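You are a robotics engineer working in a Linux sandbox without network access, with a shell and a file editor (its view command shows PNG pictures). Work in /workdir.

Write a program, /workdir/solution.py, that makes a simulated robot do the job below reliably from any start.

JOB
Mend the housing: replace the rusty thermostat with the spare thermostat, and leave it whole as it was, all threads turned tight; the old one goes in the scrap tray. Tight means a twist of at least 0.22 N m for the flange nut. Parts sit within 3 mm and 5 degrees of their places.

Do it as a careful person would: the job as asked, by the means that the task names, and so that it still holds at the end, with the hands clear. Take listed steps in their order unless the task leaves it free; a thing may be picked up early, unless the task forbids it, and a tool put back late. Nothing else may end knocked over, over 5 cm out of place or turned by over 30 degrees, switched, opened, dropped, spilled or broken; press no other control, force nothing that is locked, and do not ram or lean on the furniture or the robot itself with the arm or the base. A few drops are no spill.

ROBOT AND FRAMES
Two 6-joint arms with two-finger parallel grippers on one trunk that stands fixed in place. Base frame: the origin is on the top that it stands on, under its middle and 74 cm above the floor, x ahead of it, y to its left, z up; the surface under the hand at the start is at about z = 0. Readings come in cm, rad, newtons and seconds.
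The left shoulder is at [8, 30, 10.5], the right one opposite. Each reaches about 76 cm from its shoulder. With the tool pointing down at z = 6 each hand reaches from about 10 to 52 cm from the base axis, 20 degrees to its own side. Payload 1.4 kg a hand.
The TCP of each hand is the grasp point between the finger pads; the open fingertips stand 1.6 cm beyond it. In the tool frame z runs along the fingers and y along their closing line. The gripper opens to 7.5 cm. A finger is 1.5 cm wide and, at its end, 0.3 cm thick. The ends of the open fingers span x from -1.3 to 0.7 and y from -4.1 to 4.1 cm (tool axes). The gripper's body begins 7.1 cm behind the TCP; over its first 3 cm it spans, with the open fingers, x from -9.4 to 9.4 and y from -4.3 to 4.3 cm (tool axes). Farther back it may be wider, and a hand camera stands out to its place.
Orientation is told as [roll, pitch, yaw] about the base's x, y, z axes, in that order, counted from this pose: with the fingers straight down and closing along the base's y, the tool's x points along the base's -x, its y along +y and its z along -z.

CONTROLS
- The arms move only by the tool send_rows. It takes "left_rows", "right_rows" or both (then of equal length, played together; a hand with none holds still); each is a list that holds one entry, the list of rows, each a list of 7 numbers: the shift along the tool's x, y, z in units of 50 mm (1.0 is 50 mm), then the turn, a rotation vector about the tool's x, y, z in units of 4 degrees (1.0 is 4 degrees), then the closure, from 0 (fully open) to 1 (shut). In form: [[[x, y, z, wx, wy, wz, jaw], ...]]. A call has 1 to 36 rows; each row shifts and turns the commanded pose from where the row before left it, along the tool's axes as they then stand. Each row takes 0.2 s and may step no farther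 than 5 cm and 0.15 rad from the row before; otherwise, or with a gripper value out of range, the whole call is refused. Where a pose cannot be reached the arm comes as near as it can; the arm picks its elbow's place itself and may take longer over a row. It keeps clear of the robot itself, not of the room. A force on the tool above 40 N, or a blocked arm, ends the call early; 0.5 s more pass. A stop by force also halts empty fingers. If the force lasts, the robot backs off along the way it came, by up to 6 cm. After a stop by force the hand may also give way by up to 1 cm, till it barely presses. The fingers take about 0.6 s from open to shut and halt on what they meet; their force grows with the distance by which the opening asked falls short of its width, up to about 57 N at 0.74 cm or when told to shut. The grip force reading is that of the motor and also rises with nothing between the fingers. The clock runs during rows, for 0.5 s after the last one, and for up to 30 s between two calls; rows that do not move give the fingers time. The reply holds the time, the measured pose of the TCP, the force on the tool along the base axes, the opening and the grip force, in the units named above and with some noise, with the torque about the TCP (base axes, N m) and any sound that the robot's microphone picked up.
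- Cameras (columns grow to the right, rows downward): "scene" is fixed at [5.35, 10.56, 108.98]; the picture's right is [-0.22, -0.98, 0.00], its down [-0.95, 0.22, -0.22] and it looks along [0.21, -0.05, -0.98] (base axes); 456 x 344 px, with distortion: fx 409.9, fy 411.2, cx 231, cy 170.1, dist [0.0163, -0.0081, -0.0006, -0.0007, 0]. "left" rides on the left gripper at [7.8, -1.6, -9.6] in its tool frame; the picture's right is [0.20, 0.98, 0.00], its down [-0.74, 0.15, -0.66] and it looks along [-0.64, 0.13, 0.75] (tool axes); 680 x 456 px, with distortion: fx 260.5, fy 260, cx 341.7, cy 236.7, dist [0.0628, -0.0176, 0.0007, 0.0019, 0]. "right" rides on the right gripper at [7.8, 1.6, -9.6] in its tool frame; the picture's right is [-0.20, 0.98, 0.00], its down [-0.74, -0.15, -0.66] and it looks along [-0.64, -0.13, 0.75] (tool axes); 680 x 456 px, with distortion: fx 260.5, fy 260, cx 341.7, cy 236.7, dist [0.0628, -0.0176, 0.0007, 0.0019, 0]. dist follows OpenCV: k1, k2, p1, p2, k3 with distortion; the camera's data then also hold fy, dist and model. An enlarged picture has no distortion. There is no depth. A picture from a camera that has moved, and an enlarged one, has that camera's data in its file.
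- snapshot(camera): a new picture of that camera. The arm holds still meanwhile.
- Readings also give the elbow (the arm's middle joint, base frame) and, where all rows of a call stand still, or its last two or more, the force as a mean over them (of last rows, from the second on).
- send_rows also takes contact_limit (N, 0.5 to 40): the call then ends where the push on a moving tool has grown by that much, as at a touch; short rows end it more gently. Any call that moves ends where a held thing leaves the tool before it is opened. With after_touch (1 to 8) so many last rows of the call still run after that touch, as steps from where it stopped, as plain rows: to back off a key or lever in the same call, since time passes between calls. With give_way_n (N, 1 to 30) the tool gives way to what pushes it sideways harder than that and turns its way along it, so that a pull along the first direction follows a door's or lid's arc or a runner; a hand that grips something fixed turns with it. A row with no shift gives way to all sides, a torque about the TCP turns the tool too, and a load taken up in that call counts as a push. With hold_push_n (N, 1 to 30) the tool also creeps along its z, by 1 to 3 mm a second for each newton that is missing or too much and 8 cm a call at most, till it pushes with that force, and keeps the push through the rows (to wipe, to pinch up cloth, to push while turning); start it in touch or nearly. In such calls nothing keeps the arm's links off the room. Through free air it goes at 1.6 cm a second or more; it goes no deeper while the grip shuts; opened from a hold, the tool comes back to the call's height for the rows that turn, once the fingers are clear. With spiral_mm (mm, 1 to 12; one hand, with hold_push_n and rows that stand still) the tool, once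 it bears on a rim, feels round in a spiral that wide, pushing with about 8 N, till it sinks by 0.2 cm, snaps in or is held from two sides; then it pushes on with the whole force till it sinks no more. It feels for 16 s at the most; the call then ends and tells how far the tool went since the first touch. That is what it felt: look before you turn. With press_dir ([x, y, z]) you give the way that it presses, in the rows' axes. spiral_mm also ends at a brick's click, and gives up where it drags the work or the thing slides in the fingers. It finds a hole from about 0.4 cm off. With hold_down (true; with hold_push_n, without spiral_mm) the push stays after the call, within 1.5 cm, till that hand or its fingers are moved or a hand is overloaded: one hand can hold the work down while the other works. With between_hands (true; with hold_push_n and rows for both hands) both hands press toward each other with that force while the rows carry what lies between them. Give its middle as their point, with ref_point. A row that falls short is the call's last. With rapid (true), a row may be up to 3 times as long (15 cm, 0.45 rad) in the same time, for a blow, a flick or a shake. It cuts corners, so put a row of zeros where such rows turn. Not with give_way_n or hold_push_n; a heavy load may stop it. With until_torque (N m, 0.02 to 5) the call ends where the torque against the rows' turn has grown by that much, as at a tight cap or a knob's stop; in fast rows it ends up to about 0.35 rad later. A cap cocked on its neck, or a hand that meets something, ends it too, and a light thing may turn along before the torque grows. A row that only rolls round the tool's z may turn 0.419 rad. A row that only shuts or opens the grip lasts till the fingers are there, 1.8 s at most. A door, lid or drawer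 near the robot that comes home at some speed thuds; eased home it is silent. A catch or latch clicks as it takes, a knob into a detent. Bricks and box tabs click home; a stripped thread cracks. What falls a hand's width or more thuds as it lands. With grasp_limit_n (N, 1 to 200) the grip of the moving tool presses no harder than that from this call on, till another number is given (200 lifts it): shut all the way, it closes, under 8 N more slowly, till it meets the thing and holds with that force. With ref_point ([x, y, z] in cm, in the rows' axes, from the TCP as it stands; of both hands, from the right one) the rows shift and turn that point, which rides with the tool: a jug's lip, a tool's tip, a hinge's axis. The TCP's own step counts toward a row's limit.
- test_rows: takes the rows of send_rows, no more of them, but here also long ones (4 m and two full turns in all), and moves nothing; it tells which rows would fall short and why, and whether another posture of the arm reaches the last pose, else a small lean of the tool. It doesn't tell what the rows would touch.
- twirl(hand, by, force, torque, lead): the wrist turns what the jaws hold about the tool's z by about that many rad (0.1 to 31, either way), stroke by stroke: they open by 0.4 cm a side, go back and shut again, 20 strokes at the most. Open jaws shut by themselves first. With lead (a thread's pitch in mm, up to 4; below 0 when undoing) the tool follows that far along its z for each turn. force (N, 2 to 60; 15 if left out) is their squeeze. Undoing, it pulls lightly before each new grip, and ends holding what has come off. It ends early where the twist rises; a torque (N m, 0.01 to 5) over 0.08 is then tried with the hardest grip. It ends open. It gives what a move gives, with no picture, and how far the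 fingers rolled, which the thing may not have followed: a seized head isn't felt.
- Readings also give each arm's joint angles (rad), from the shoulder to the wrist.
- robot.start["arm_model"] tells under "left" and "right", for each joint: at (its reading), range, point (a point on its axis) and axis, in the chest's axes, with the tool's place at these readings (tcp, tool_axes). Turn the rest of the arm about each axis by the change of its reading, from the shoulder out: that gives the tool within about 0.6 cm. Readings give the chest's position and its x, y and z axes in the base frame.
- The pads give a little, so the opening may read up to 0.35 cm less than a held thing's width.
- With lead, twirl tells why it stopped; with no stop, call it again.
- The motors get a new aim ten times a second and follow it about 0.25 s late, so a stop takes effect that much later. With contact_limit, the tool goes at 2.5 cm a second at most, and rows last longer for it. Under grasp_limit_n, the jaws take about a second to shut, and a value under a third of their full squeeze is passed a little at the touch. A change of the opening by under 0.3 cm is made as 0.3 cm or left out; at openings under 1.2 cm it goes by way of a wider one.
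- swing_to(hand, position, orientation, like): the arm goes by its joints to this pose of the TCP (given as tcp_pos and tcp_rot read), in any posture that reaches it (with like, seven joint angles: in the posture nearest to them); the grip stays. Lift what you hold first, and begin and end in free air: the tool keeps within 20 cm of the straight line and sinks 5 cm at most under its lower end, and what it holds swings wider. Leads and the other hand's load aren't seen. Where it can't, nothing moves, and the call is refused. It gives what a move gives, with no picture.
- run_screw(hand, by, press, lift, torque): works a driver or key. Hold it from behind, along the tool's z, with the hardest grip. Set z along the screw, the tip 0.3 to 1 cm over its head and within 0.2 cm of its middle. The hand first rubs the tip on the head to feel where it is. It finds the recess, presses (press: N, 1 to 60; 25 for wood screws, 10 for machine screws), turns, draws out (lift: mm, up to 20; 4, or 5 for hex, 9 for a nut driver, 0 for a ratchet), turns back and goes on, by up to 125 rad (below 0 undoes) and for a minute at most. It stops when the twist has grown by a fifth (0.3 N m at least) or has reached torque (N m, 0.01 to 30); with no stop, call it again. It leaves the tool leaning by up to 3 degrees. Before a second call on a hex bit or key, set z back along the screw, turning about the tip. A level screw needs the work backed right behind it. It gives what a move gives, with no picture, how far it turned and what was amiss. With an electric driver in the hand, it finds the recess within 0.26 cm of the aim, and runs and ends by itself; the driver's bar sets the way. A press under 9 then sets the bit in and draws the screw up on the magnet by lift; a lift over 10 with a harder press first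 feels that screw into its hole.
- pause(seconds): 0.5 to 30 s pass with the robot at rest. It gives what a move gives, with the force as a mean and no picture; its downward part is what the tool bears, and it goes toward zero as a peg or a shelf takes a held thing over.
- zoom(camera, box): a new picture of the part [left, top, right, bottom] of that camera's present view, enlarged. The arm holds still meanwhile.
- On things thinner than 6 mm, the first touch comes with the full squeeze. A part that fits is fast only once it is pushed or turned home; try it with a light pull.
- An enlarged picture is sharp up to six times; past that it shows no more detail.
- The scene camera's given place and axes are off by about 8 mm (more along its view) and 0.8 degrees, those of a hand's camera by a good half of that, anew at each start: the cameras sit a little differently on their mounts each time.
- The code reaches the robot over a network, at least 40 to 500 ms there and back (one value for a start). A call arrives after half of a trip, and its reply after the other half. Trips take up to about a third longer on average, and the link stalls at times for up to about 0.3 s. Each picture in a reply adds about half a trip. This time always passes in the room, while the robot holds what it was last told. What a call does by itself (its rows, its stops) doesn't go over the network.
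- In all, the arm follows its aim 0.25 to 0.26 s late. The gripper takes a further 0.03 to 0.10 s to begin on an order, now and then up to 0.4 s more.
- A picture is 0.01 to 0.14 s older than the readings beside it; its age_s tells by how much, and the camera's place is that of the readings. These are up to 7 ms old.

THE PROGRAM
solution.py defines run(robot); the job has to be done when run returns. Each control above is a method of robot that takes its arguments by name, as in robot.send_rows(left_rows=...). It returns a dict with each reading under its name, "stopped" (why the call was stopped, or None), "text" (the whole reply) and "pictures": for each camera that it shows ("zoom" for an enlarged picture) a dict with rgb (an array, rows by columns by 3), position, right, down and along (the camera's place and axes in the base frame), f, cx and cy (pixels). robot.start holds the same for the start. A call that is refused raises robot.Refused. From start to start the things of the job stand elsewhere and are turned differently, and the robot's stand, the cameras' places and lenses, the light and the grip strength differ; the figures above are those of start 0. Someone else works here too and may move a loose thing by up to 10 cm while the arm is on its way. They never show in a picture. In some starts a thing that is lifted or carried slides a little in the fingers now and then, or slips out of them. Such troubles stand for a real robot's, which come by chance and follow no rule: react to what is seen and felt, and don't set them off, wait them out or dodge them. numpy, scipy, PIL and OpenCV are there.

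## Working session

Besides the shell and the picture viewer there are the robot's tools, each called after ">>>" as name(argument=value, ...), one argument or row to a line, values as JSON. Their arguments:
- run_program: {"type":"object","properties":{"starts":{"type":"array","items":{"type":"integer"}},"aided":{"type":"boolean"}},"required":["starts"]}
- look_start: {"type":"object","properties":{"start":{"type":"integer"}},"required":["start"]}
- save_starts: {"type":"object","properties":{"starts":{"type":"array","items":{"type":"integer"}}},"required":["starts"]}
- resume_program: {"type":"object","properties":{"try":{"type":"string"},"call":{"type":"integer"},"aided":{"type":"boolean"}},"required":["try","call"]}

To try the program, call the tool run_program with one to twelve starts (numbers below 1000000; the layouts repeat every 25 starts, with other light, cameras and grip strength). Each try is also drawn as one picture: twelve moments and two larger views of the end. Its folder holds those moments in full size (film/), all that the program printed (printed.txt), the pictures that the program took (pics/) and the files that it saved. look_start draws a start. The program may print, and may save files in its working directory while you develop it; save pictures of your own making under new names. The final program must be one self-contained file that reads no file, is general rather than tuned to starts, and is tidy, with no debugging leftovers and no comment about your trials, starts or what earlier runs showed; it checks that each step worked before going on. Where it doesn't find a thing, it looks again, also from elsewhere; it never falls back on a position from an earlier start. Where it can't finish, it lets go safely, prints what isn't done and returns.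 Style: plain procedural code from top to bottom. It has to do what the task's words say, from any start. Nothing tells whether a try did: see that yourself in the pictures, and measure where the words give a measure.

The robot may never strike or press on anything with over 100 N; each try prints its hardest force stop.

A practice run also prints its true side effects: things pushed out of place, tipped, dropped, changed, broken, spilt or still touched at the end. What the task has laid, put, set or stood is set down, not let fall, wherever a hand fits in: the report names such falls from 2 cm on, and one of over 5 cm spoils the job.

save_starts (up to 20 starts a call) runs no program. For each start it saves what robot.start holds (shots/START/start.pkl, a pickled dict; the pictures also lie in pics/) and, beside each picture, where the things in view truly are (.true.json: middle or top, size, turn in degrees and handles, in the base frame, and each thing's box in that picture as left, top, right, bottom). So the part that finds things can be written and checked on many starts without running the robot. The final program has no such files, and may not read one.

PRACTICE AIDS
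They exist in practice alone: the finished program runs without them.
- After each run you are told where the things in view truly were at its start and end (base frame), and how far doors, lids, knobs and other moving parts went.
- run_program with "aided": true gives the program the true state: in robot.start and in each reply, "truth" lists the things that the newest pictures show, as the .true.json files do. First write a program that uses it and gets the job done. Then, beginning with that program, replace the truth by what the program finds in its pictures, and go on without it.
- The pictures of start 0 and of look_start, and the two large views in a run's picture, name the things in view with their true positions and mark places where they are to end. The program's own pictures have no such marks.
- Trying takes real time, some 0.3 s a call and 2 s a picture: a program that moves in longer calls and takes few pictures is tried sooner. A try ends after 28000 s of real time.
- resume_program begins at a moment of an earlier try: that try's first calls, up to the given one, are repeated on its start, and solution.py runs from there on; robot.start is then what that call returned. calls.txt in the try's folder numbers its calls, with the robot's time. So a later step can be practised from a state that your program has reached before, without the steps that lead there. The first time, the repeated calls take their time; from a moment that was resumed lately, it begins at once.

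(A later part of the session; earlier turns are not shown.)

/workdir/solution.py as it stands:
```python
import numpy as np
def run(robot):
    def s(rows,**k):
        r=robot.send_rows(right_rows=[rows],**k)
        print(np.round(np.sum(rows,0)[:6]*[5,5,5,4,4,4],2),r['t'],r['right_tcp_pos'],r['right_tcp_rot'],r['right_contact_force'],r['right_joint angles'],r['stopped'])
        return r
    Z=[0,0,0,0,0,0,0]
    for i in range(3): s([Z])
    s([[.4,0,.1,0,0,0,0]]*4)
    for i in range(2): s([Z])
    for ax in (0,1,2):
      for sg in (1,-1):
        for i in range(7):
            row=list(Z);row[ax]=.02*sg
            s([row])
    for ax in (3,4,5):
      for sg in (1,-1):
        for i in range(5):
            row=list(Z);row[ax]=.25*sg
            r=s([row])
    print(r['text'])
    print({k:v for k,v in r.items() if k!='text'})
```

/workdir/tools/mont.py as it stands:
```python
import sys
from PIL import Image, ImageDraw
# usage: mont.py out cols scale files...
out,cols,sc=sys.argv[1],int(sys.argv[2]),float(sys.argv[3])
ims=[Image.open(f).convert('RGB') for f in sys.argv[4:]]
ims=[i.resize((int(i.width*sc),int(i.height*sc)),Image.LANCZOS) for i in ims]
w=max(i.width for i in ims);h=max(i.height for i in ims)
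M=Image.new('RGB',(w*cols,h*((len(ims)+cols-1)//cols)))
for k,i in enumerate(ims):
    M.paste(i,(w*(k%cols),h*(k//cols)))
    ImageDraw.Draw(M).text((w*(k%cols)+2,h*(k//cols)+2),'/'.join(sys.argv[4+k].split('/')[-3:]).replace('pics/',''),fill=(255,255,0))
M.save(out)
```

```bash
cd /workdir; head -72 runs/006_start0/printed.txt | cut -c1-130
```

```text
[0 0 0 0 0 0] 0.8 [39.84, -29.67, 11.9] [0.009, 0.03, 0.019] [0.1, -0.1, 0.2] [0.007, 0.463, 0.0, 1.281, 1.428, 1.564, -0.01] None
[0 0 0 0 0 0] 1.7 [39.84, -29.67, 11.9] [0.009, 0.03, 0.019] [0.9, 0.5, -0.6] [0.007, 0.463, 0.0, 1.281, 1.428, 1.564, -0.01] None
[0 0 0 0 0 0] 2.6 [39.84, -29.67, 11.9] [0.009, 0.03, 0.019] [-0.2, -0.6, -0.5] [0.007, 0.463, 0.0, 1.281, 1.428, 1.564, -0.01] No
[8. 0. 2. 0. 0. 0.] 4.0 [32.01, -29.71, 10.11] [0.009, 0.035, 0.019] [4.3, -1.5, 2.2] [0.007, 0.159, 0.0, 1.758, 1.262, 1.562, -0.
[0 0 0 0 0 0] 4.9 [31.97, -29.72, 10.11] [0.009, 0.037, 0.019] [1.8, -1.2, 1.2] [0.007, 0.159, 0.0, 1.758, 1.264, 1.562, -0.012] N
[0 0 0 0 0 0] 5.8 [31.97, -29.72, 10.11] [0.009, 0.037, 0.019] [1.3, -0.8, 0.2] [0.007, 0.159, 0.0, 1.758, 1.264, 1.562, -0.012] N
[0.1 0.  0.  0.  0.  0. ] 6.6 [31.85, -29.74, 10.16] [0.009, 0.037, 0.019] [1.7, 0.6, 1.0] [0.007, 0.154, 0.0, 1.761, 1.264, 1.562
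[0.1 0.  0.  0.  0.  0. ] 7.5 [31.74, -29.7, 10.11] [0.009, 0.037, 0.019] [2.0, -0.3, 0.7] [0.009, 0.15, 0.0, 1.766, 1.262, 1.562,
[0.1 0.  0.  0.  0.  0. ] 8.4 [31.58, -29.76, 10.11] [0.009, 0.037, 0.019] [4.1, 0.3, 0.2] [0.007, 0.143, 0.0, 1.772, 1.262, 1.562
[0.1 0.  0.  0.  0.  0. ] 9.2 [31.5, -29.74, 10.08] [0.009, 0.037, 0.019] [1.7, 0.4, -0.1] [0.007, 0.14, 0.0, 1.778, 1.258, 1.562,
[0.1 0.  0.  0.  0.  0. ] 10.1 [31.4, -29.71, 10.16] [0.009, 0.033, 0.019] [1.8, -0.6, 0.5] [0.009, 0.134, 0.0, 1.78, 1.26, 1.562,
[0.1 0.  0.  0.  0.  0. ] 11.0 [31.24, -29.66, 10.17] [0.009, 0.035, 0.021] [6.0, -0.4, 1.0] [0.01, 0.129, 0.0, 1.787, 1.262, 1.56
[0.1 0.  0.  0.  0.  0. ] 11.8 [31.17, -29.72, 10.22] [0.009, 0.033, 0.019] [1.9, 0.4, 0.9] [0.009, 0.124, 0.0, 1.791, 1.26, 1.562
[-0.1  0.   0.   0.   0.   0. ] 12.7 [31.19, -29.77, 10.21] [0.009, 0.033, 0.019] [1.8, 0.9, 0.3] [0.007, 0.124, 0.0, 1.791, 1.258
[-0.1  0.   0.   0.   0.   0. ] 13.6 [31.18, -29.74, 10.2] [0.009, 0.033, 0.019] [-1.9, -0.1, -1.9] [0.007, 0.126, 0.0, 1.791, 1.2
[-0.1  0.   0.   0.   0.   0. ] 14.5 [31.33, -29.78, 10.23] [0.009, 0.033, 0.019] [0.2, -0.2, -0.8] [0.005, 0.129, 0.0, 1.785, 1.2
[-0.1  0.   0.   0.   0.   0. ] 15.3 [31.35, -29.79, 10.22] [0.009, 0.033, 0.019] [-5.6, -0.2, -1.7] [0.005, 0.131, 0.0, 1.784, 1.
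[-0.1  0.   0.   0.   0.   0. ] 16.2 [31.35, -29.82, 10.22] [0.009, 0.031, 0.019] [-1.9, -0.1, 0.1] [0.005, 0.131, 0.0, 1.784, 1.2
[-0.1  0.   0.   0.   0.   0. ] 17.1 [31.5, -29.82, 10.2] [0.009, 0.031, 0.019] [-0.9, 0.8, -0.1] [0.003, 0.134, 0.0, 1.778, 1.258
[-0.1  0.   0.   0.   0.   0. ] 17.9 [31.75, -29.8, 10.17] [0.009, 0.03, 0.019] [-1.5, -0.6, -1.0] [0.005, 0.145, 0.0, 1.768, 1.26
[0.  0.1 0.  0.  0.  0. ] 18.8 [31.8, -29.72, 10.18] [0.009, 0.03, 0.021] [-1.0, 0.4, -1.0] [0.007, 0.145, 0.0, 1.768, 1.258, 1.56
[0.  0.1 0.  0.  0.  0. ] 19.7 [31.82, -29.7, 10.17] [0.009, 0.028, 0.021] [-0.9, -0.7, -0.4] [0.009, 0.145, 0.0, 1.768, 1.258, 1.
[0.  0.1 0.  0.  0.  0. ] 20.5 [31.82, -29.59, 10.19] [0.009, 0.03, 0.019] [-1.3, -0.6, 0.3] [0.012, 0.145, 0.0, 1.768, 1.258, 1.5
[0.  0.1 0.  0.  0.  0. ] 21.4 [31.8, -29.45, 10.19] [0.009, 0.03, 0.021] [0.9, -0.8, 0.6] [0.016, 0.145, 0.0, 1.768, 1.258, 1.562
[0.  0.1 0.  0.  0.  0. ] 22.3 [31.8, -29.45, 10.19] [0.009, 0.03, 0.021] [0.5, -0.1, -0.2] [0.016, 0.145, 0.0, 1.768, 1.258, 1.56
[0.  0.1 0.  0.  0.  0. ] 23.1 [31.77, -29.23, 10.17] [0.009, 0.03, 0.021] [-0.3, -0.3, -0.1] [0.024, 0.145, 0.0, 1.768, 1.258, 1.
[0.  0.1 0.  0.  0.  0. ] 24.0 [31.77, -29.11, 10.19] [0.009, 0.03, 0.021] [0.0, -0.7, 0.1] [0.028, 0.145, 0.0, 1.768, 1.258, 1.56
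[ 0.  -0.1  0.   0.   0.   0. ] 24.9 [31.79, -29.16, 10.16] [0.009, 0.03, 0.019] [-1.0, -0.3, -0.7] [0.026, 0.145, 0.0, 1.768, 1.2
[ 0.  -0.1  0.   0.   0.   0. ] 25.8 [31.8, -29.24, 10.15] [0.009, 0.03, 0.018] [0.9, -0.3, 1.0] [0.023, 0.145, 0.0, 1.768, 1.258,
[ 0.  -0.1  0.   0.   0.   0. ] 26.7 [31.8, -29.26, 10.15] [0.009, 0.03, 0.018] [-0.1, 0.3, 0.0] [0.023, 0.145, 0.0, 1.768, 1.258,
[ 0.  -0.1  0.   0.   0.   0. ] 27.5 [31.78, -29.45, 10.17] [0.009, 0.029, 0.019] [0.3, 1.1, 1.9] [0.016, 0.145, 0.0, 1.768, 1.258
[ 0.  -0.1  0.   0.   0.   0. ] 28.4 [31.75, -29.55, 10.16] [0.009, 0.03, 0.018] [0.8, -0.5, 1.4] [0.014, 0.145, 0.0, 1.768, 1.258
[ 0.  -0.1  0.   0.   0.   0. ] 29.3 [31.78, -29.66, 10.13] [0.009, 0.03, 0.018] [1.1, 0.5, -0.1] [0.01, 0.145, 0.0, 1.77, 1.258, 
[ 0.  -0.1  0.   0.   0.   0. ] 30.2 [31.77, -29.77, 10.16] [0.009, 0.03, 0.018] [-0.4, 0.5, 0.5] [0.005, 0.145, 0.0, 1.77, 1.258,
[0.  0.  0.1 0.  0.  0. ] 31.1 [31.79, -29.68, 10.15] [0.009, 0.029, 0.019] [-1.3, 0.0, -0.2] [0.009, 0.145, 0.0, 1.77, 1.258, 1.5
[0.  0.  0.1 0.  0.  0. ] 31.9 [31.79, -29.72, 10.15] [0.009, 0.029, 0.019] [1.4, 1.0, -0.4] [0.007, 0.145, 0.0, 1.77, 1.258, 1.56
[0.  0.  0.1 0.  0.  0. ] 32.8 [31.74, -29.72, 9.98] [0.009, 0.031, 0.019] [1.0, -0.3, 0.8] [0.007, 0.145, 0.0, 1.777, 1.251, 1.56
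[0.  0.  0.1 0.  0.  0. ] 33.6 [31.62, -29.66, 9.81] [0.009, 0.035, 0.023] [-4.0, -1.5, -1.8] [0.01, 0.145, 0.0, 1.782, 1.248, 1.5
[0.  0.  0.1 0.  0.  0. ] 34.5 [31.7, -29.72, 9.77] [0.009, 0.03, 0.021] [2.6, -0.4, 1.9] [0.009, 0.145, 0.0, 1.784, 1.243, 1.562,
[0.  0.  0.1 0.  0.  0. ] 35.4 [31.7, -29.8, 9.66] [0.009, 0.031, 0.019] [2.9, 0.9, 2.5] [0.005, 0.145, 0.0, 1.789, 1.239, 1.564, 
[0.  0.  0.1 0.  0.  0. ] 36.2 [31.66, -29.78, 9.54] [0.009, 0.031, 0.019] [0.6, 0.0, 0.2] [0.007, 0.145, 0.0, 1.794, 1.234, 1.562
[ 0.   0.  -0.1  0.   0.   0. ] 37.1 [31.64, -29.73, 9.55] [0.009, 0.033, 0.021] [-0.8, 0.1, 0.1] [0.009, 0.145, 0.0, 1.794, 1.236
[ 0.   0.  -0.1  0.   0.   0. ] 38.0 [31.61, -29.76, 9.58] [0.009, 0.033, 0.021] [3.5, 0.3, 0.7] [0.007, 0.145, 0.0, 1.792, 1.237,
[ 0.   0.  -0.1  0.   0.   0. ] 38.8 [31.65, -29.76, 9.56] [0.009, 0.033, 0.019] [-0.7, 0.0, -0.1] [0.007, 0.145, 0.0, 1.792, 1.23
[ 0.   0.  -0.1  0.   0.   0. ] 39.7 [31.59, -29.77, 9.59] [0.009, 0.035, 0.019] [-0.4, 0.2, -0.6] [0.007, 0.145, 0.0, 1.792, 1.23
[ 0.   0.  -0.1  0.   0.   0. ] 40.6 [31.71, -29.77, 9.78] [0.009, 0.031, 0.019] [-0.8, 0.4, -1.0] [0.007, 0.145, 0.0, 1.784, 1.24
[ 0.   0.  -0.1  0.   0.   0. ] 41.5 [31.62, -29.76, 9.86] [0.009, 0.035, 0.019] [-2.4, 0.0, -2.7] [0.007, 0.145, 0.0, 1.782, 1.25
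[ 0.   0.  -0.1  0.   0.   0. ] 42.3 [31.76, -29.78, 10.05] [0.008, 0.031, 0.019] [0.1, 0.0, -0.5] [0.007, 0.145, 0.0, 1.773, 1.25
[0. 0. 0. 1. 0. 0.] 43.2 [31.78, -29.84, 10.14] [-0.004, 0.03, 0.021] [-3.2, -1.1, -0.9] [0.012, 0.145, 0.0, 1.77, 1.257, 1.576, -
[0. 0. 0. 1. 0. 0.] 44.0 [31.82, -29.82, 10.12] [-0.026, 0.028, 0.021] [2.3, -0.6, 1.2] [0.024, 0.145, 0.0, 1.77, 1.255, 1.597, 0.
[0. 0. 0. 1. 0. 0.] 44.9 [31.75, -29.83, 10.13] [-0.036, 0.032, 0.022] [-4.4, -1.0, -1.6] [0.03, 0.147, 0.0, 1.77, 1.258, 1.607, 0
[0. 0. 0. 1. 0. 0.] 45.8 [31.79, -29.82, 10.14] [-0.059, 0.029, 0.021] [3.0, 0.4, 1.1] [0.042, 0.145, 0.0, 1.77, 1.257, 1.628, 0.0
[0. 0. 0. 1. 0. 0.] 46.7 [31.72, -29.87, 10.12] [-0.075, 0.03, 0.021] [-0.9, -0.1, -0.5] [0.047, 0.143, 0.0, 1.773, 1.257, 1.646, 
[ 0.  0.  0. -1.  0.  0.] 47.5 [31.73, -29.81, 10.13] [-0.068, 0.028, 0.02] [2.0, 0.1, 0.8] [0.045, 0.143, 0.0, 1.773, 1.255, 1.63
[ 0.  0.  0. -1.  0.  0.] 48.4 [31.72, -29.76, 10.11] [-0.051, 0.03, 0.017] [-0.3, 1.0, -0.4] [0.038, 0.143, 0.0, 1.773, 1.255, 1.
[ 0.  0.  0. -1.  0.  0.] 49.3 [31.72, -29.81, 10.08] [-0.03, 0.031, 0.017] [-2.6, 0.8, -1.7] [0.024, 0.143, 0.0, 1.773, 1.255, 1.
[ 0.  0.  0. -1.  0.  0.] 50.1 [31.72, -29.74, 10.09] [-0.018, 0.03, 0.016] [0.8, 0.9, 0.6] [0.019, 0.143, 0.0, 1.775, 1.255, 1.58
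[ 0.  0.  0. -1.  0.  0.] 51.0 [31.69, -29.83, 10.08] [0.003, 0.032, 0.016] [-2.3, 0.0, -1.0] [0.007, 0.143, 0.0, 1.775, 1.255, 1.
[0. 0. 0. 0. 1. 0.] 51.9 [31.7, -29.84, 10.05] [0.005, 0.045, 0.016] [-1.3, 0.1, -1.7] [0.005, 0.155, 0.0, 1.763, 1.267, 1.567, -0
[0. 0. 0. 0. 1. 0.] 52.8 [31.68, -29.84, 10.09] [0.006, 0.059, 0.016] [-1.7, 1.0, 0.0] [0.005, 0.169, 0.0, 1.751, 1.283, 1.567, -0
[0. 0. 0. 0. 1. 0.] 53.6 [31.74, -29.8, 10.06] [0.005, 0.077, 0.017] [-2.0, 0.9, -1.3] [0.007, 0.187, 0.0, 1.733, 1.297, 1.567, -0
[0. 0. 0. 0. 1. 0.] 54.5 [31.75, -29.81, 10.11] [0.005, 0.096, 0.016] [-5.5, 0.3, -3.7] [0.005, 0.204, 0.0, 1.716, 1.318, 1.566, -
[0. 0. 0. 0. 1. 0.] 55.4 [31.77, -29.82, 10.13] [0.007, 0.115, 0.015] [-5.0, 0.8, -2.5] [0.005, 0.222, 0.0, 1.698, 1.335, 1.566, -
[ 0.  0.  0.  0. -1.  0.] 56.2 [31.81, -29.77, 9.98] [0.009, 0.108, 0.019] [1.8, 0.7, 0.9] [0.007, 0.218, 0.0, 1.707, 1.325, 1.562
[ 0.  0.  0.  0. -1.  0.] 57.1 [31.82, -29.75, 10.05] [0.005, 0.085, 0.021] [6.3, -1.1, 2.0] [0.01, 0.199, 0.0, 1.723, 1.306, 1.56
[ 0.  0.  0.  0. -1.  0.] 58.0 [31.75, -29.83, 10.05] [0.009, 0.074, 0.021] [1.8, 0.8, -0.1] [0.005, 0.183, 0.0, 1.737, 1.295, 1.5
[ 0.  0.  0.  0. -1.  0.] 58.9 [31.78, -29.8, 10.12] [0.009, 0.053, 0.021] [-4.7, -0.2, -1.4] [0.005, 0.166, 0.0, 1.751, 1.278, 1.
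[ 0.  0.  0.  0. -1.  0.] 59.8 [31.77, -29.81, 10.08] [0.007, 0.042, 0.021] [1.1, -0.2, 0.2] [0.005, 0.155, 0.0, 1.763, 1.265, 1.5
[0. 0. 0. 0. 0. 1.] 60.7 [31.84, -29.81, 10.1] [0.007, 0.035, 0.003] [0.2, 0.8, 0.9] [0.003, 0.152, 0.0, 1.765, 1.262, 1.564, -0.0
[0. 0. 0. 0. 0. 1.] 61.5 [31.76, -29.68, 10.06] [0.007, 0.037, -0.009] [-4.1, 0.4, -2.4] [0.005, 0.15, 0.0, 1.768, 1.262, 1.564, 0
[0. 0. 0. 0. 0. 1.] 62.4 [31.72, -29.76, 10.11] [0.007, 0.035, -0.03] [-5.0, 1.2, -2.1] [0.0, 0.147, 0.0, 1.768, 1.262, 1.564, 0.0
[0. 0. 0. 0. 0. 1.] 63.3 [31.71, -29.76, 10.14] [0.007, 0.035, -0.045] [-0.5, 0.7, -1.3] [-0.003, 0.147, 0.0, 1.768, 1.262, 1.564,
```

```bash
cd /workdir; cat > tools/xlib.py <<'E'
import numpy as np, pickle, json
from scipy.spatial.transform import Rotation as Rot
DOWN=np.diag([-1.,1,-1])
S={}
LOG=[]
def note(r):
    S['r']=r
    return r
def pose(h):
    r=S['r'];return np.array(r[h+'_tcp_pos']),Rot.from_euler('xyz',r[h+'_tcp_rot']).as_matrix()@DOWN
def ori(yaw,tilt=0,az=None):
    az=yaw if az is None else az
    Z=lambda a:Rot.from_euler('z',a,degrees=True).as_matrix()
    return Z(az)@Rot.from_euler('y',-tilt,degrees=True).as_matrix()@Z(yaw-az)@DOWN
def rows_to(p0,R0,p1,R1,jaw,step=2.5):
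    w=Rot.from_matrix(R0.T@R1).as_rotvec()
    n=int(max(1,np.ceil(np.linalg.norm(p1-p0)/step),np.ceil(np.linalg.norm(w)/.14)))
    rows=[];R=R0
    for i in range(n):
        rows.append([*(R.T@(p1-p0)/n/5),*(np.degrees(w/n)/4),jaw]);R=R@Rot.from_rotvec(w/n).as_matrix()
    return [[float(x) for x in r] for r in rows]
def send(h,rows,**k):
    for i in range(0,len(rows),36):
        r=note(S['robot'].send_rows(**{h+'_rows':[rows[i:i+36]]},**k))
        if r['stopped'] or 'out of reach' in r['text']: print('STOP',r['stopped'],[l for l in r['text'].split('\n') if 'reach' in l])
    return r
def move(h,p,R,jaw=None,it=2,step=2.5,**k):
    if jaw is not None:S[h]=jaw
    for i in range(it):
        p0,R0=pose(h)
        r=send(h,rows_to(p0,R0,np.array(p,float),R,S.get(h,0),step),**k)
        if r['stopped']:break
    return r
def jaw(h,j,n=1,**k):
    S[h]=j
    return send(h,[[0,0,0,0,0,0,j]]*n,**k)
def proj(c,p):
    d=np.array(p)-c['position']; z=d@c['along']
    return c['cx']+c['f']*(d@c['right'])/z, c['cy']+c['f']*(d@c['down'])/z
def keep(r,tag):
    k='zoom' if 'zoom' in r['pictures'] else list(r['pictures'])[0]
    LOG.append(dict(tag=tag,pic=r['pictures'][k],r={a:b for a,b in r.items() if a not in('pictures','text')},last={a:b for a,b in S['r'].items() if a not in('pictures','text')}))
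    pickle.dump(LOG[-1],open('p%03d.pkl'%len(LOG),'wb'))
    return r['pictures'][k]
def snap(h,tag=''):
    return keep(S['robot'].snapshot(camera=h),tag)
def zoom(h,box,tag=''):
    return keep(S['robot'].zoom(camera=h,box=[float(b) for b in box]),tag)
def zoom_at(h,c,p,rad,tag=''):
    u,v=proj(c,p);H,W=c['rgb'].shape[:2];k=c['f']*rad/((np.array(p)-c['position'])@c['along'])
    return zoom(h,[max(0,u-k*W/H),max(0,v-k),min(W,u+k*W/H),min(H,v+k)],tag)
def show(h,tag=''):
    r=S['r'];print(tag,r['t'],r[h+'_tcp_pos'],r[h+'_tcp_rot'],'F',r[h+'_contact_force'],'T',r[h+'_torque'],'w',r[h+'_width'],r[h+'_grasp_force'],r['stopped'])
def begin(robot):
    S['robot']=robot;note(robot.start)
E
cat > x1.py <<'E'
def run(robot):
    begin(robot);h='right'
    H=np.array([34,-11,0.]);B=np.array([6,-30,0.])
    az=np.degrees(np.arctan2(*(H-B)[1::-1]));u=(H-B)/np.linalg.norm(H-B);v=np.array([-u[1],u[0],0])
    move(h,[30,-30,15],ori(0))
    for j in (0,.5,.75,1,0):
        jaw(h,j,3);snap(h,'jaw');zoom(h,[240,140,460,288],'jaw')
    Z=np.array([0,0,1.])
    for p,yaw,tilt in [(H-12*u+17*Z,az,0),(H-7*u+16.5*Z,az,0),(H-7*u+16.5*Z,az+40,0),(H-7*u+16.5*Z,az-40,0),(H-4*u+20*Z,az,12),(H+20*Z,az,15),(H+20*Z,az-50,15),(H+20*Z,az-100,15),(H+20*Z,az+60,15),(H+20*Z,az+110,15),(H-10*u+17*Z,az,0),(H-12*u+10*Z,az,10)]:
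        move(h,p,ori(yaw,tilt,az));show(h)
        c=snap(h,'h');zoom_at(h,c,H+5*Z,9,'h');zoom_at(h,c,H+8*Z,5,'h')
E
cat tools/xlib.py x1.py > solution.py
```

```text
(no output)
```

>>> run_program(
  starts=[0],
  aided=true,
)

```text
start 0: the program ran to its end; ended at 58 s after 77 calls; force stops 0; side effects: none; picture: runs/007_start0/film.png
truly, at the start (base frame, cm): spare thermostat middle [15.3, -3.8, 2.5], turned 83.0 degrees; green gasket middle [34.0, -11.0, 6.8], turned -90.0 degrees; outlet elbow middle [35.1, -11.0, 10.9], turned -90.0 degrees; flange nut middle [34.0, -6.7, 8.2], turned -90.0 degrees; flange nut middle [34.0, -15.3, 8.2], turned -90.0 degrees; scrap top [26.8, 20.5, 0.4], turned -83.0 degrees; gasket rest middle [26.0, -31.0, 0.6], turned -90.0 degrees; scrap tray middle [26.8, 20.5, 1.1], turned -83.0 degrees; bench spanner middle [41.5, 13.3, 1.4], turned -112.0 degrees; spanner rest middle [41.5, 13.3, 0.6], turned -112.0 degrees; leaflet middle [62.8, -19.5, 13.3], turned -100.0 degrees; thermostat holder middle [29.0, 7.0, 1.7], turned -90.0 degrees
truly, at the end (base frame, cm): spare thermostat middle [15.3, -3.8, 2.5], turned 83.0 degrees; green gasket middle [34.0, -11.0, 6.8], turned -90.0 degrees; outlet elbow middle [35.1, -11.0, 10.9], turned -90.0 degrees; flange nut middle [34.0, -6.7, 8.2], turned -90.0 degrees; flange nut middle [34.0, -15.3, 8.2], turned -90.0 degrees; scrap top [26.8, 20.5, 0.4], turned -83.0 degrees; gasket rest middle [26.0, -31.0, 0.6], turned -90.0 degrees; scrap tray middle [26.8, 20.5, 1.1], turned -83.0 degrees; bench spanner middle [41.5, 13.3, 1.4], turned -112.0 degrees; spanner rest middle [41.5, 13.3, 0.6], turned -112.0 degrees; thermostat holder middle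 [29.0, 7.0, 1.7], turned -90.0 degrees; leaflet middle [62.8, -19.5, 13.3], turned -100.0 degrees
 15.0 [24.16, -17.73, 16.99] [0.003, 0.0, 0.595] F [-0.5, -1.6, -1.0] T [0.04, -0.03, -0.01] w 7.5 0.1 None
 17.7 [28.31, -14.75, 16.58] [-0.001, -0.001, 0.597] F [-1.0, -0.5, -1.7] T [0.03, 0.03, 0.02] w 7.5 0.1 None
 21.0 [28.26, -14.98, 16.5] [0.0, 0.003, 1.295] F [0.7, 0.8, 1.9] T [-0.04, -0.01, -0.03] w 7.5 0.0 None
 25.3 [28.05, -14.95, 16.58] [0.0, 0.0, -0.106] F [1.5, 0.0, -0.1] T [0.03, -0.04, 0.02] w 7.5 0.1 None
 28.8 [30.79, -13.34, 20.11] [0.002, -0.22, 0.597] F [2.6, 0.9, 2.7] T [-0.04, -0.02, -0.06] w 7.5 0.1 None
 31.5 [34.02, -10.82, 20.19] [-0.004, -0.269, 0.599] F [-0.3, -0.1, 0.0] T [0.01, 0.04, 0.0] w 7.5 0.0 None
 35.2 [34.03, -10.96, 19.88] [0.201, -0.164, -0.295] F [4.6, 3.2, 3.5] T [0.0, 0.02, 0.01] w 7.5 0.1 None
 38.8 [33.95, -10.99, 20.01] [0.262, 0.044, -1.142] F [1.7, 1.7, 2.7] T [-0.05, 0.08, -0.02] w 7.5 0.0 None
 45.1 [34.04, -11.02, 19.93] [-0.22, -0.132, 1.656] F [1.5, 1.1, 0.9] T [0.02, 0.0, -0.03] w 7.5 0.1 None
 48.8 [33.88, -11.02, 20.0] [-0.248, 0.091, 2.51] F [-2.1, -0.1, -0.2] T [0.0, -0.02, -0.05] w 7.5 0.0 None
 53.9 [25.67, -16.63, 16.93] [0.001, -0.002, 0.597] F [4.3, 4.1, 3.0] T [-0.05, 0.01, 0.07] w 7.5 0.1 None
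 56.8 [23.94, -17.84, 10.03] [0.0, -0.174, 0.6] F [3.2, 2.0, 1.3] T [0.04, 0.05, -0.07] w 7.5 0.0 None
```

```bash
cd /workdir; ls runs/007_start0 | head -8; ls runs/007_start0/pics | grep png | tr '\n' ' '; python3 tools/mont.py v/a.png 3 0.9 $(ls runs/007_start0/pics/*_right.png | tail -12); python3 tools/mont.py v/b.png 2 1 $(ls runs/007_start0/pics/*.png | sed -n '4,11p')
```

```text
calls.txt
film
film.png
p001.pkl
p002.pkl
p003.pkl
p004.pkl
p005.pkl
000_left.png 000_right.png 000_scene.png 004_right.png 005_zoom.png 008_right.png 009_zoom.png 011_right.png 012_zoom.png 014_right.png 015_zoom.png 018_right.png 019_zoom.png 022_right.png 023_zoom.png 024_zoom.png 028_right.png 029_zoom.png 030_zoom.png 033_right.png 034_zoom.png 035_zoom.png 039_right.png 040_zoom.png 041_zoom.png 044_right.png 045_zoom.png 046_zoom.png 050_right.png 051_zoom.png 052_zoom.png 056_right.png 057_zoom.png 058_zoom.png 061_right.png 062_zoom.png 063_zoom.png 067_right.png 068_zoom.png 069_zoom.png 072_right.png 073_zoom.png 074_zoom.png 078_right.png 079_zoom.png 080_zoom.png 084_right.png 085_zoom.png 086_zoom.png 
```

View /workdir/v/a.png

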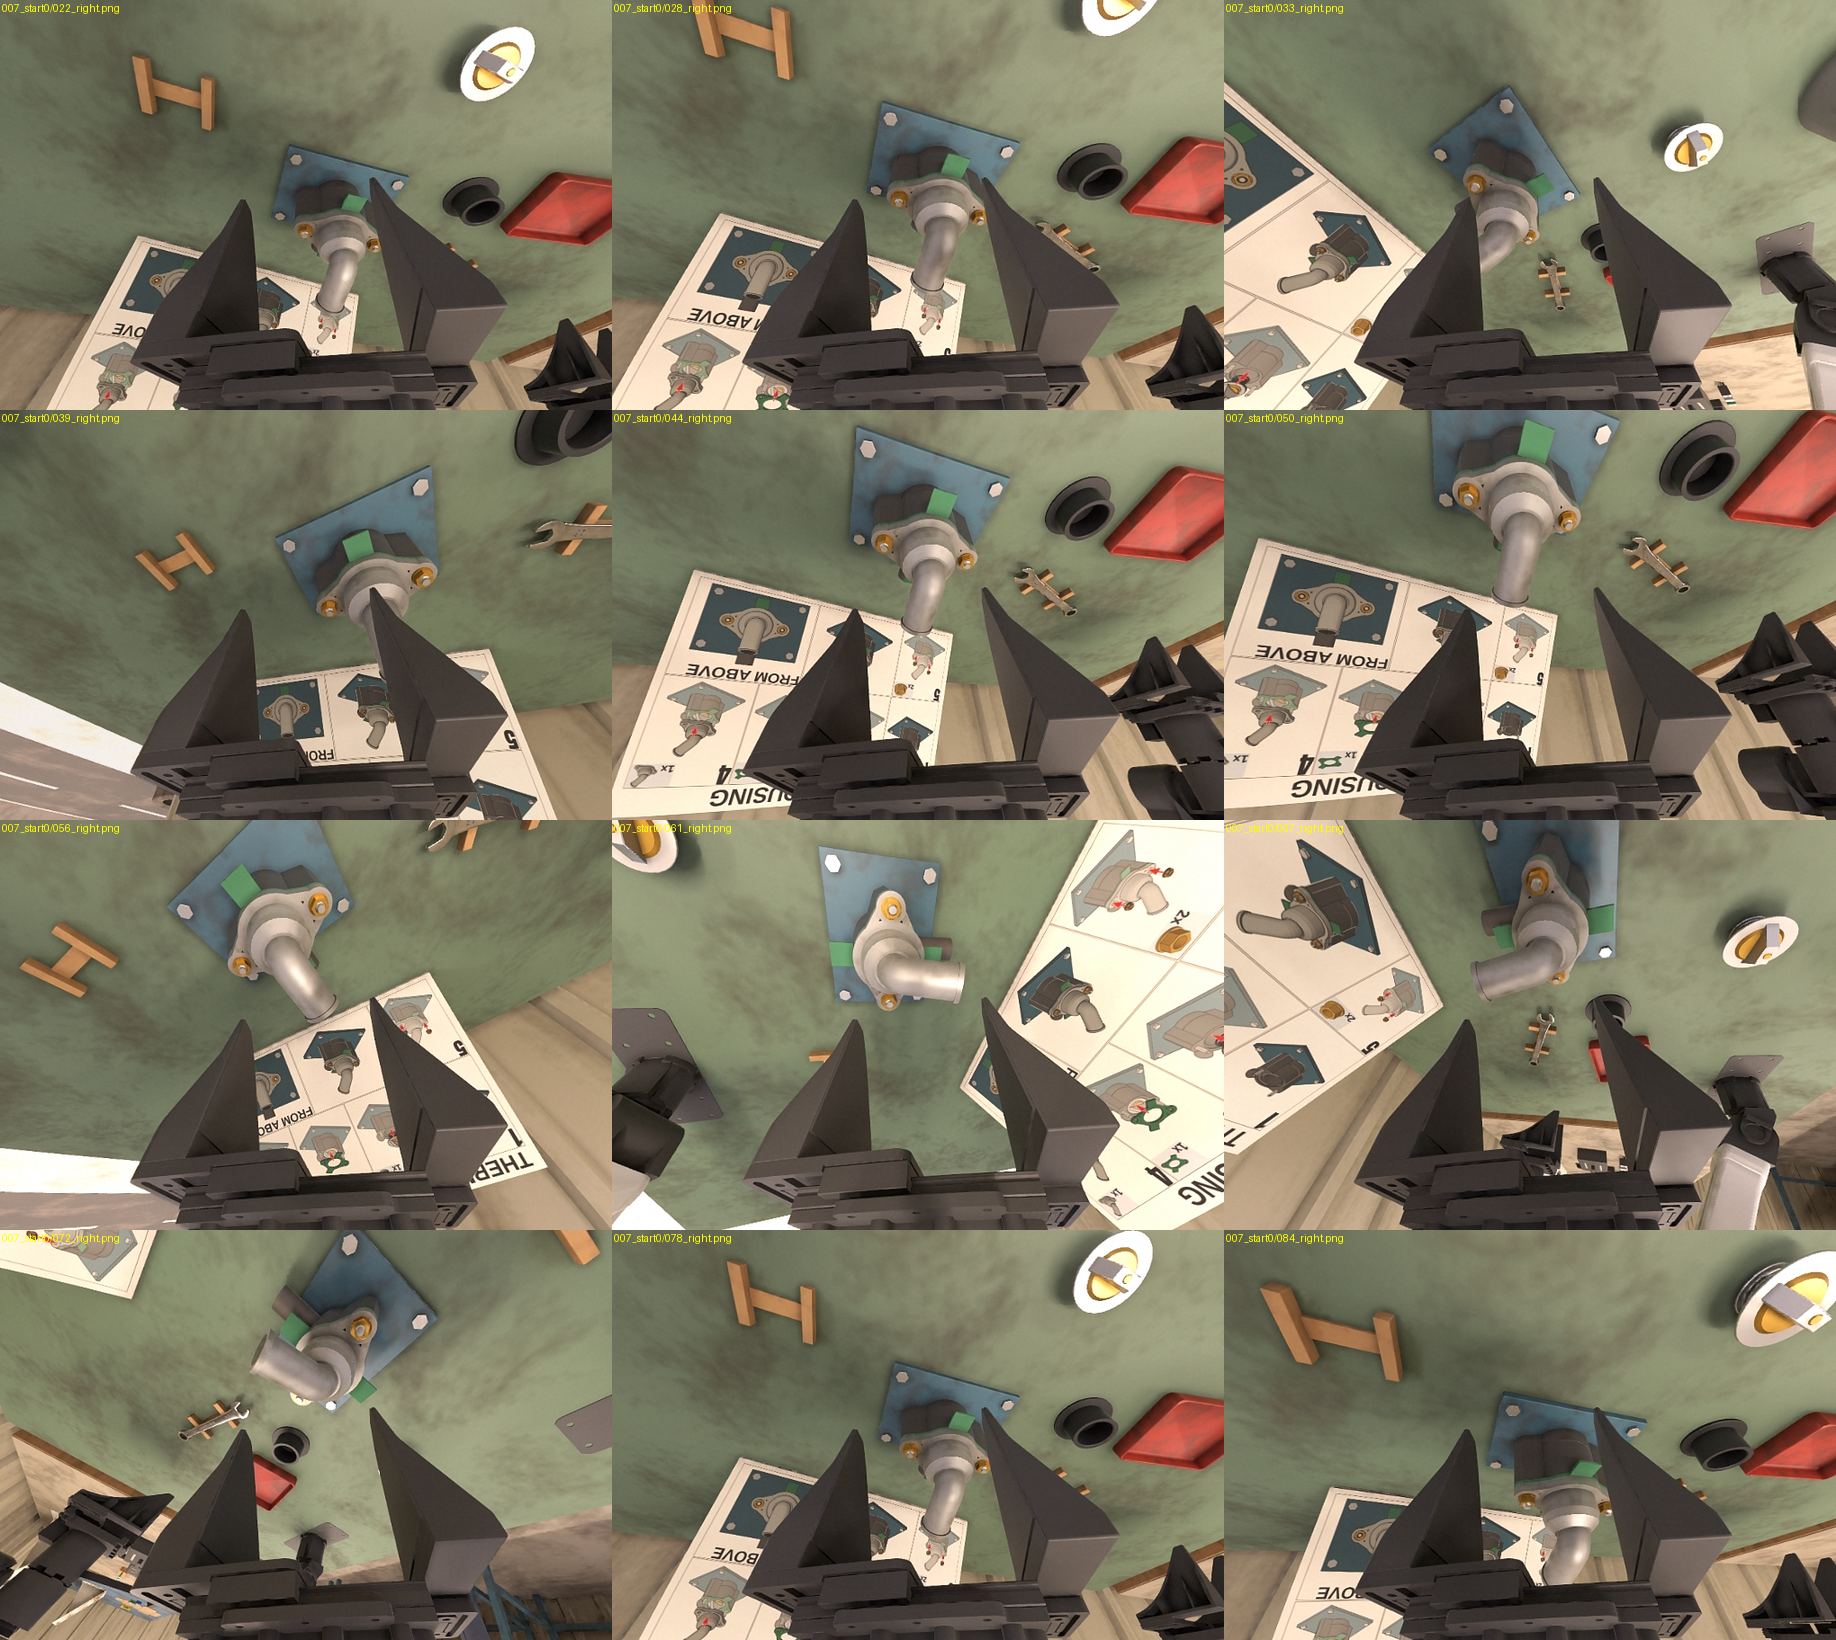

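View /workdir/v/b.png

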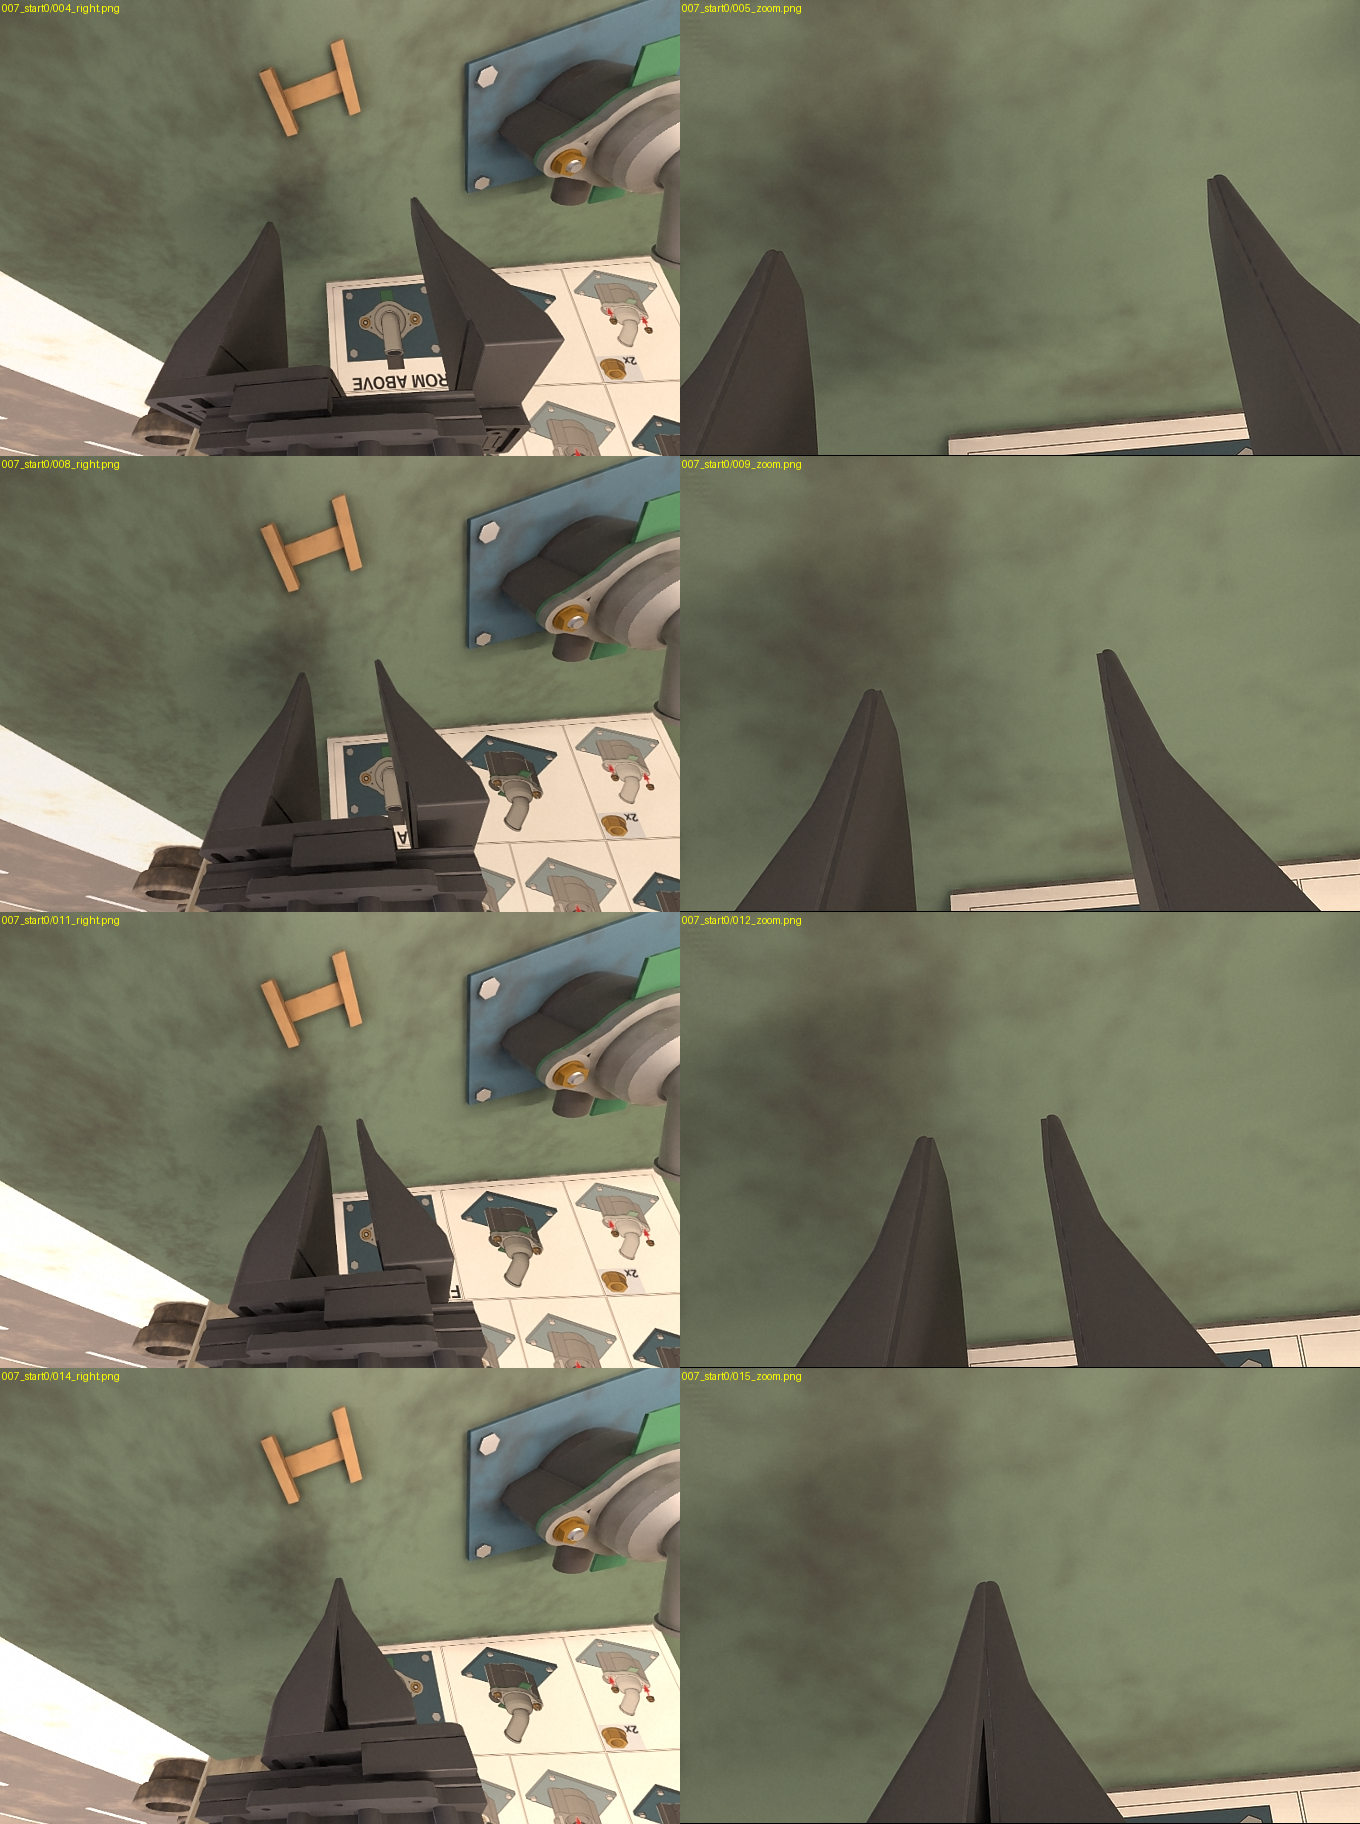

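```bash
cd /workdir; cat > x1.py <<'E'
def run(robot):
    begin(robot);h='right'
    c=robot.start['pictures']['scene']
    P=np.array([22,2,42.])
    d=P-c['position'];d/=np.linalg.norm(d)
    z=np.array([.5,.85,0]);z-=d*(z@d);z/=np.linalg.norm(z)
    move(h,[30,-30,16],ori(0))
    for name,R in (('side',np.c_[np.cross(d,z),d,z]),('front',np.c_[-d,np.cross(z,-d),z]),('front2',np.c_[d,np.cross(z,d),z])):
        e=Rot.from_matrix(R@DOWN).as_euler('xyz')
        try: note(robot.swing_to(hand=h,position=P.tolist(),orientation=e.tolist()))
        except robot.Refused as x: print(name,x);continue
        move(h,P,R);show(h,name)
        for j in (1,0):
            jaw(h,j,3)
            zoom_at('scene',c,P-R[:,2]*7,12,name);zoom_at('scene',c,P-R[:,2]*2,4.5,name)
E
cat tools/xlib.py x1.py > solution.py
```

```text
(no output)
```

>>> run_program(
  starts=[0],
  aided=true,
)

```text
start 0: the program ran to its end; ended at 18 s after 21 calls; force stops 0; side effects: none; picture: runs/008_start0/film.png
truly, at the start (base frame, cm): spare thermostat middle [15.3, -3.8, 2.5], turned 83.0 degrees; green gasket middle [34.0, -11.0, 6.8], turned -90.0 degrees; outlet elbow middle [35.1, -11.0, 10.9], turned -90.0 degrees; flange nut middle [34.0, -6.7, 8.2], turned -90.0 degrees; flange nut middle [34.0, -15.3, 8.2], turned -90.0 degrees; scrap top [26.8, 20.5, 0.4], turned -83.0 degrees; gasket rest middle [26.0, -31.0, 0.6], turned -90.0 degrees; scrap tray middle [26.8, 20.5, 1.1], turned -83.0 degrees; bench spanner middle [41.5, 13.3, 1.4], turned -112.0 degrees; spanner rest middle [41.5, 13.3, 0.6], turned -112.0 degrees; leaflet middle [62.8, -19.5, 13.3], turned -100.0 degrees; thermostat holder middle [29.0, 7.0, 1.7], turned -90.0 degrees
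truly, at the end (base frame, cm): spare thermostat middle [15.3, -3.8, 2.5], turned 83.0 degrees; green gasket middle [34.0, -11.0, 6.8], turned -90.0 degrees; outlet elbow middle [35.1, -11.0, 10.9], turned -90.0 degrees; flange nut middle [34.0, -6.7, 8.2], turned -90.0 degrees; scrap top [26.8, 20.5, 0.4], turned -83.0 degrees; scrap tray middle [26.8, 20.5, 1.1], turned -83.0 degrees; bench spanner middle [41.5, 13.3, 1.4], turned -112.0 degrees; spanner rest middle [41.5, 13.3, 0.6], turned -112.0 degrees; thermostat holder middle [29.0, 7.0, 1.7], turned -90.0 degrees
side 6.0 [22.03, 1.93, 41.96] [-1.586, 0.274, 2.609] F [-0.5, -0.9, -0.8] T [0.02, -0.01, 0.03] w 7.5 0.0 None
front it found no way there; nothing moved
front2 13.6 [22.09, 1.97, 42.09] [-1.625, -1.297, 2.665] F [-0.6, 0.8, 1.1] T [-0.04, -0.02, 0.0] w 7.45 0.1 None
```

```bash
cd /workdir; cat > tools/grid.py <<'E'
import pickle,sys,numpy as np,cv2
sys.path.insert(0,'tools')
from xlib import *
ims=[]
for k,ax in ((1,0),(2,0),(3,0),(5,1),(6,1),(7,1)):
    d=pickle.load(open('runs/008_start0/p%03d.pkl'%k,'rb'));S['r']=d['last'];p,R=pose('right');c=d['pic']
    # rectify to the tool plane
    half=12 if k in(1,3,5,7) else 4.5; z0=-7 if half==12 else -2
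    n=600;a,b=np.meshgrid(np.linspace(-half,half,n),np.linspace(-half,half,n)+z0)
    P=p+a[...,None]*R[:,ax]+b[...,None]*R[:,2]
    u,v=proj(c,P);im=cv2.remap(c['rgb'],u.astype('f4'),v.astype('f4'),cv2.INTER_LINEAR)
    im=(255*(im/255.)**.6).astype('u1');o=im.copy()
    for g in range(-20,20):
        x=int((g+half)/2/half*n);y=int((g-z0+half)/2/half*n);col=(255,0,0) if g==0 else (0,255,255)
        cv2.line(o,(x,0),(x,n),col,1);cv2.line(o,(0,y),(n,y),col,1)
    ims.append(cv2.addWeighted(im,.75,o,.25,0))
cv2.imwrite('v/a.png',np.vstack([np.hstack(ims[:3]),np.hstack(ims[3:])])[...,::-1])
E
python3 tools/grid.py
```

```text
(no output)
```

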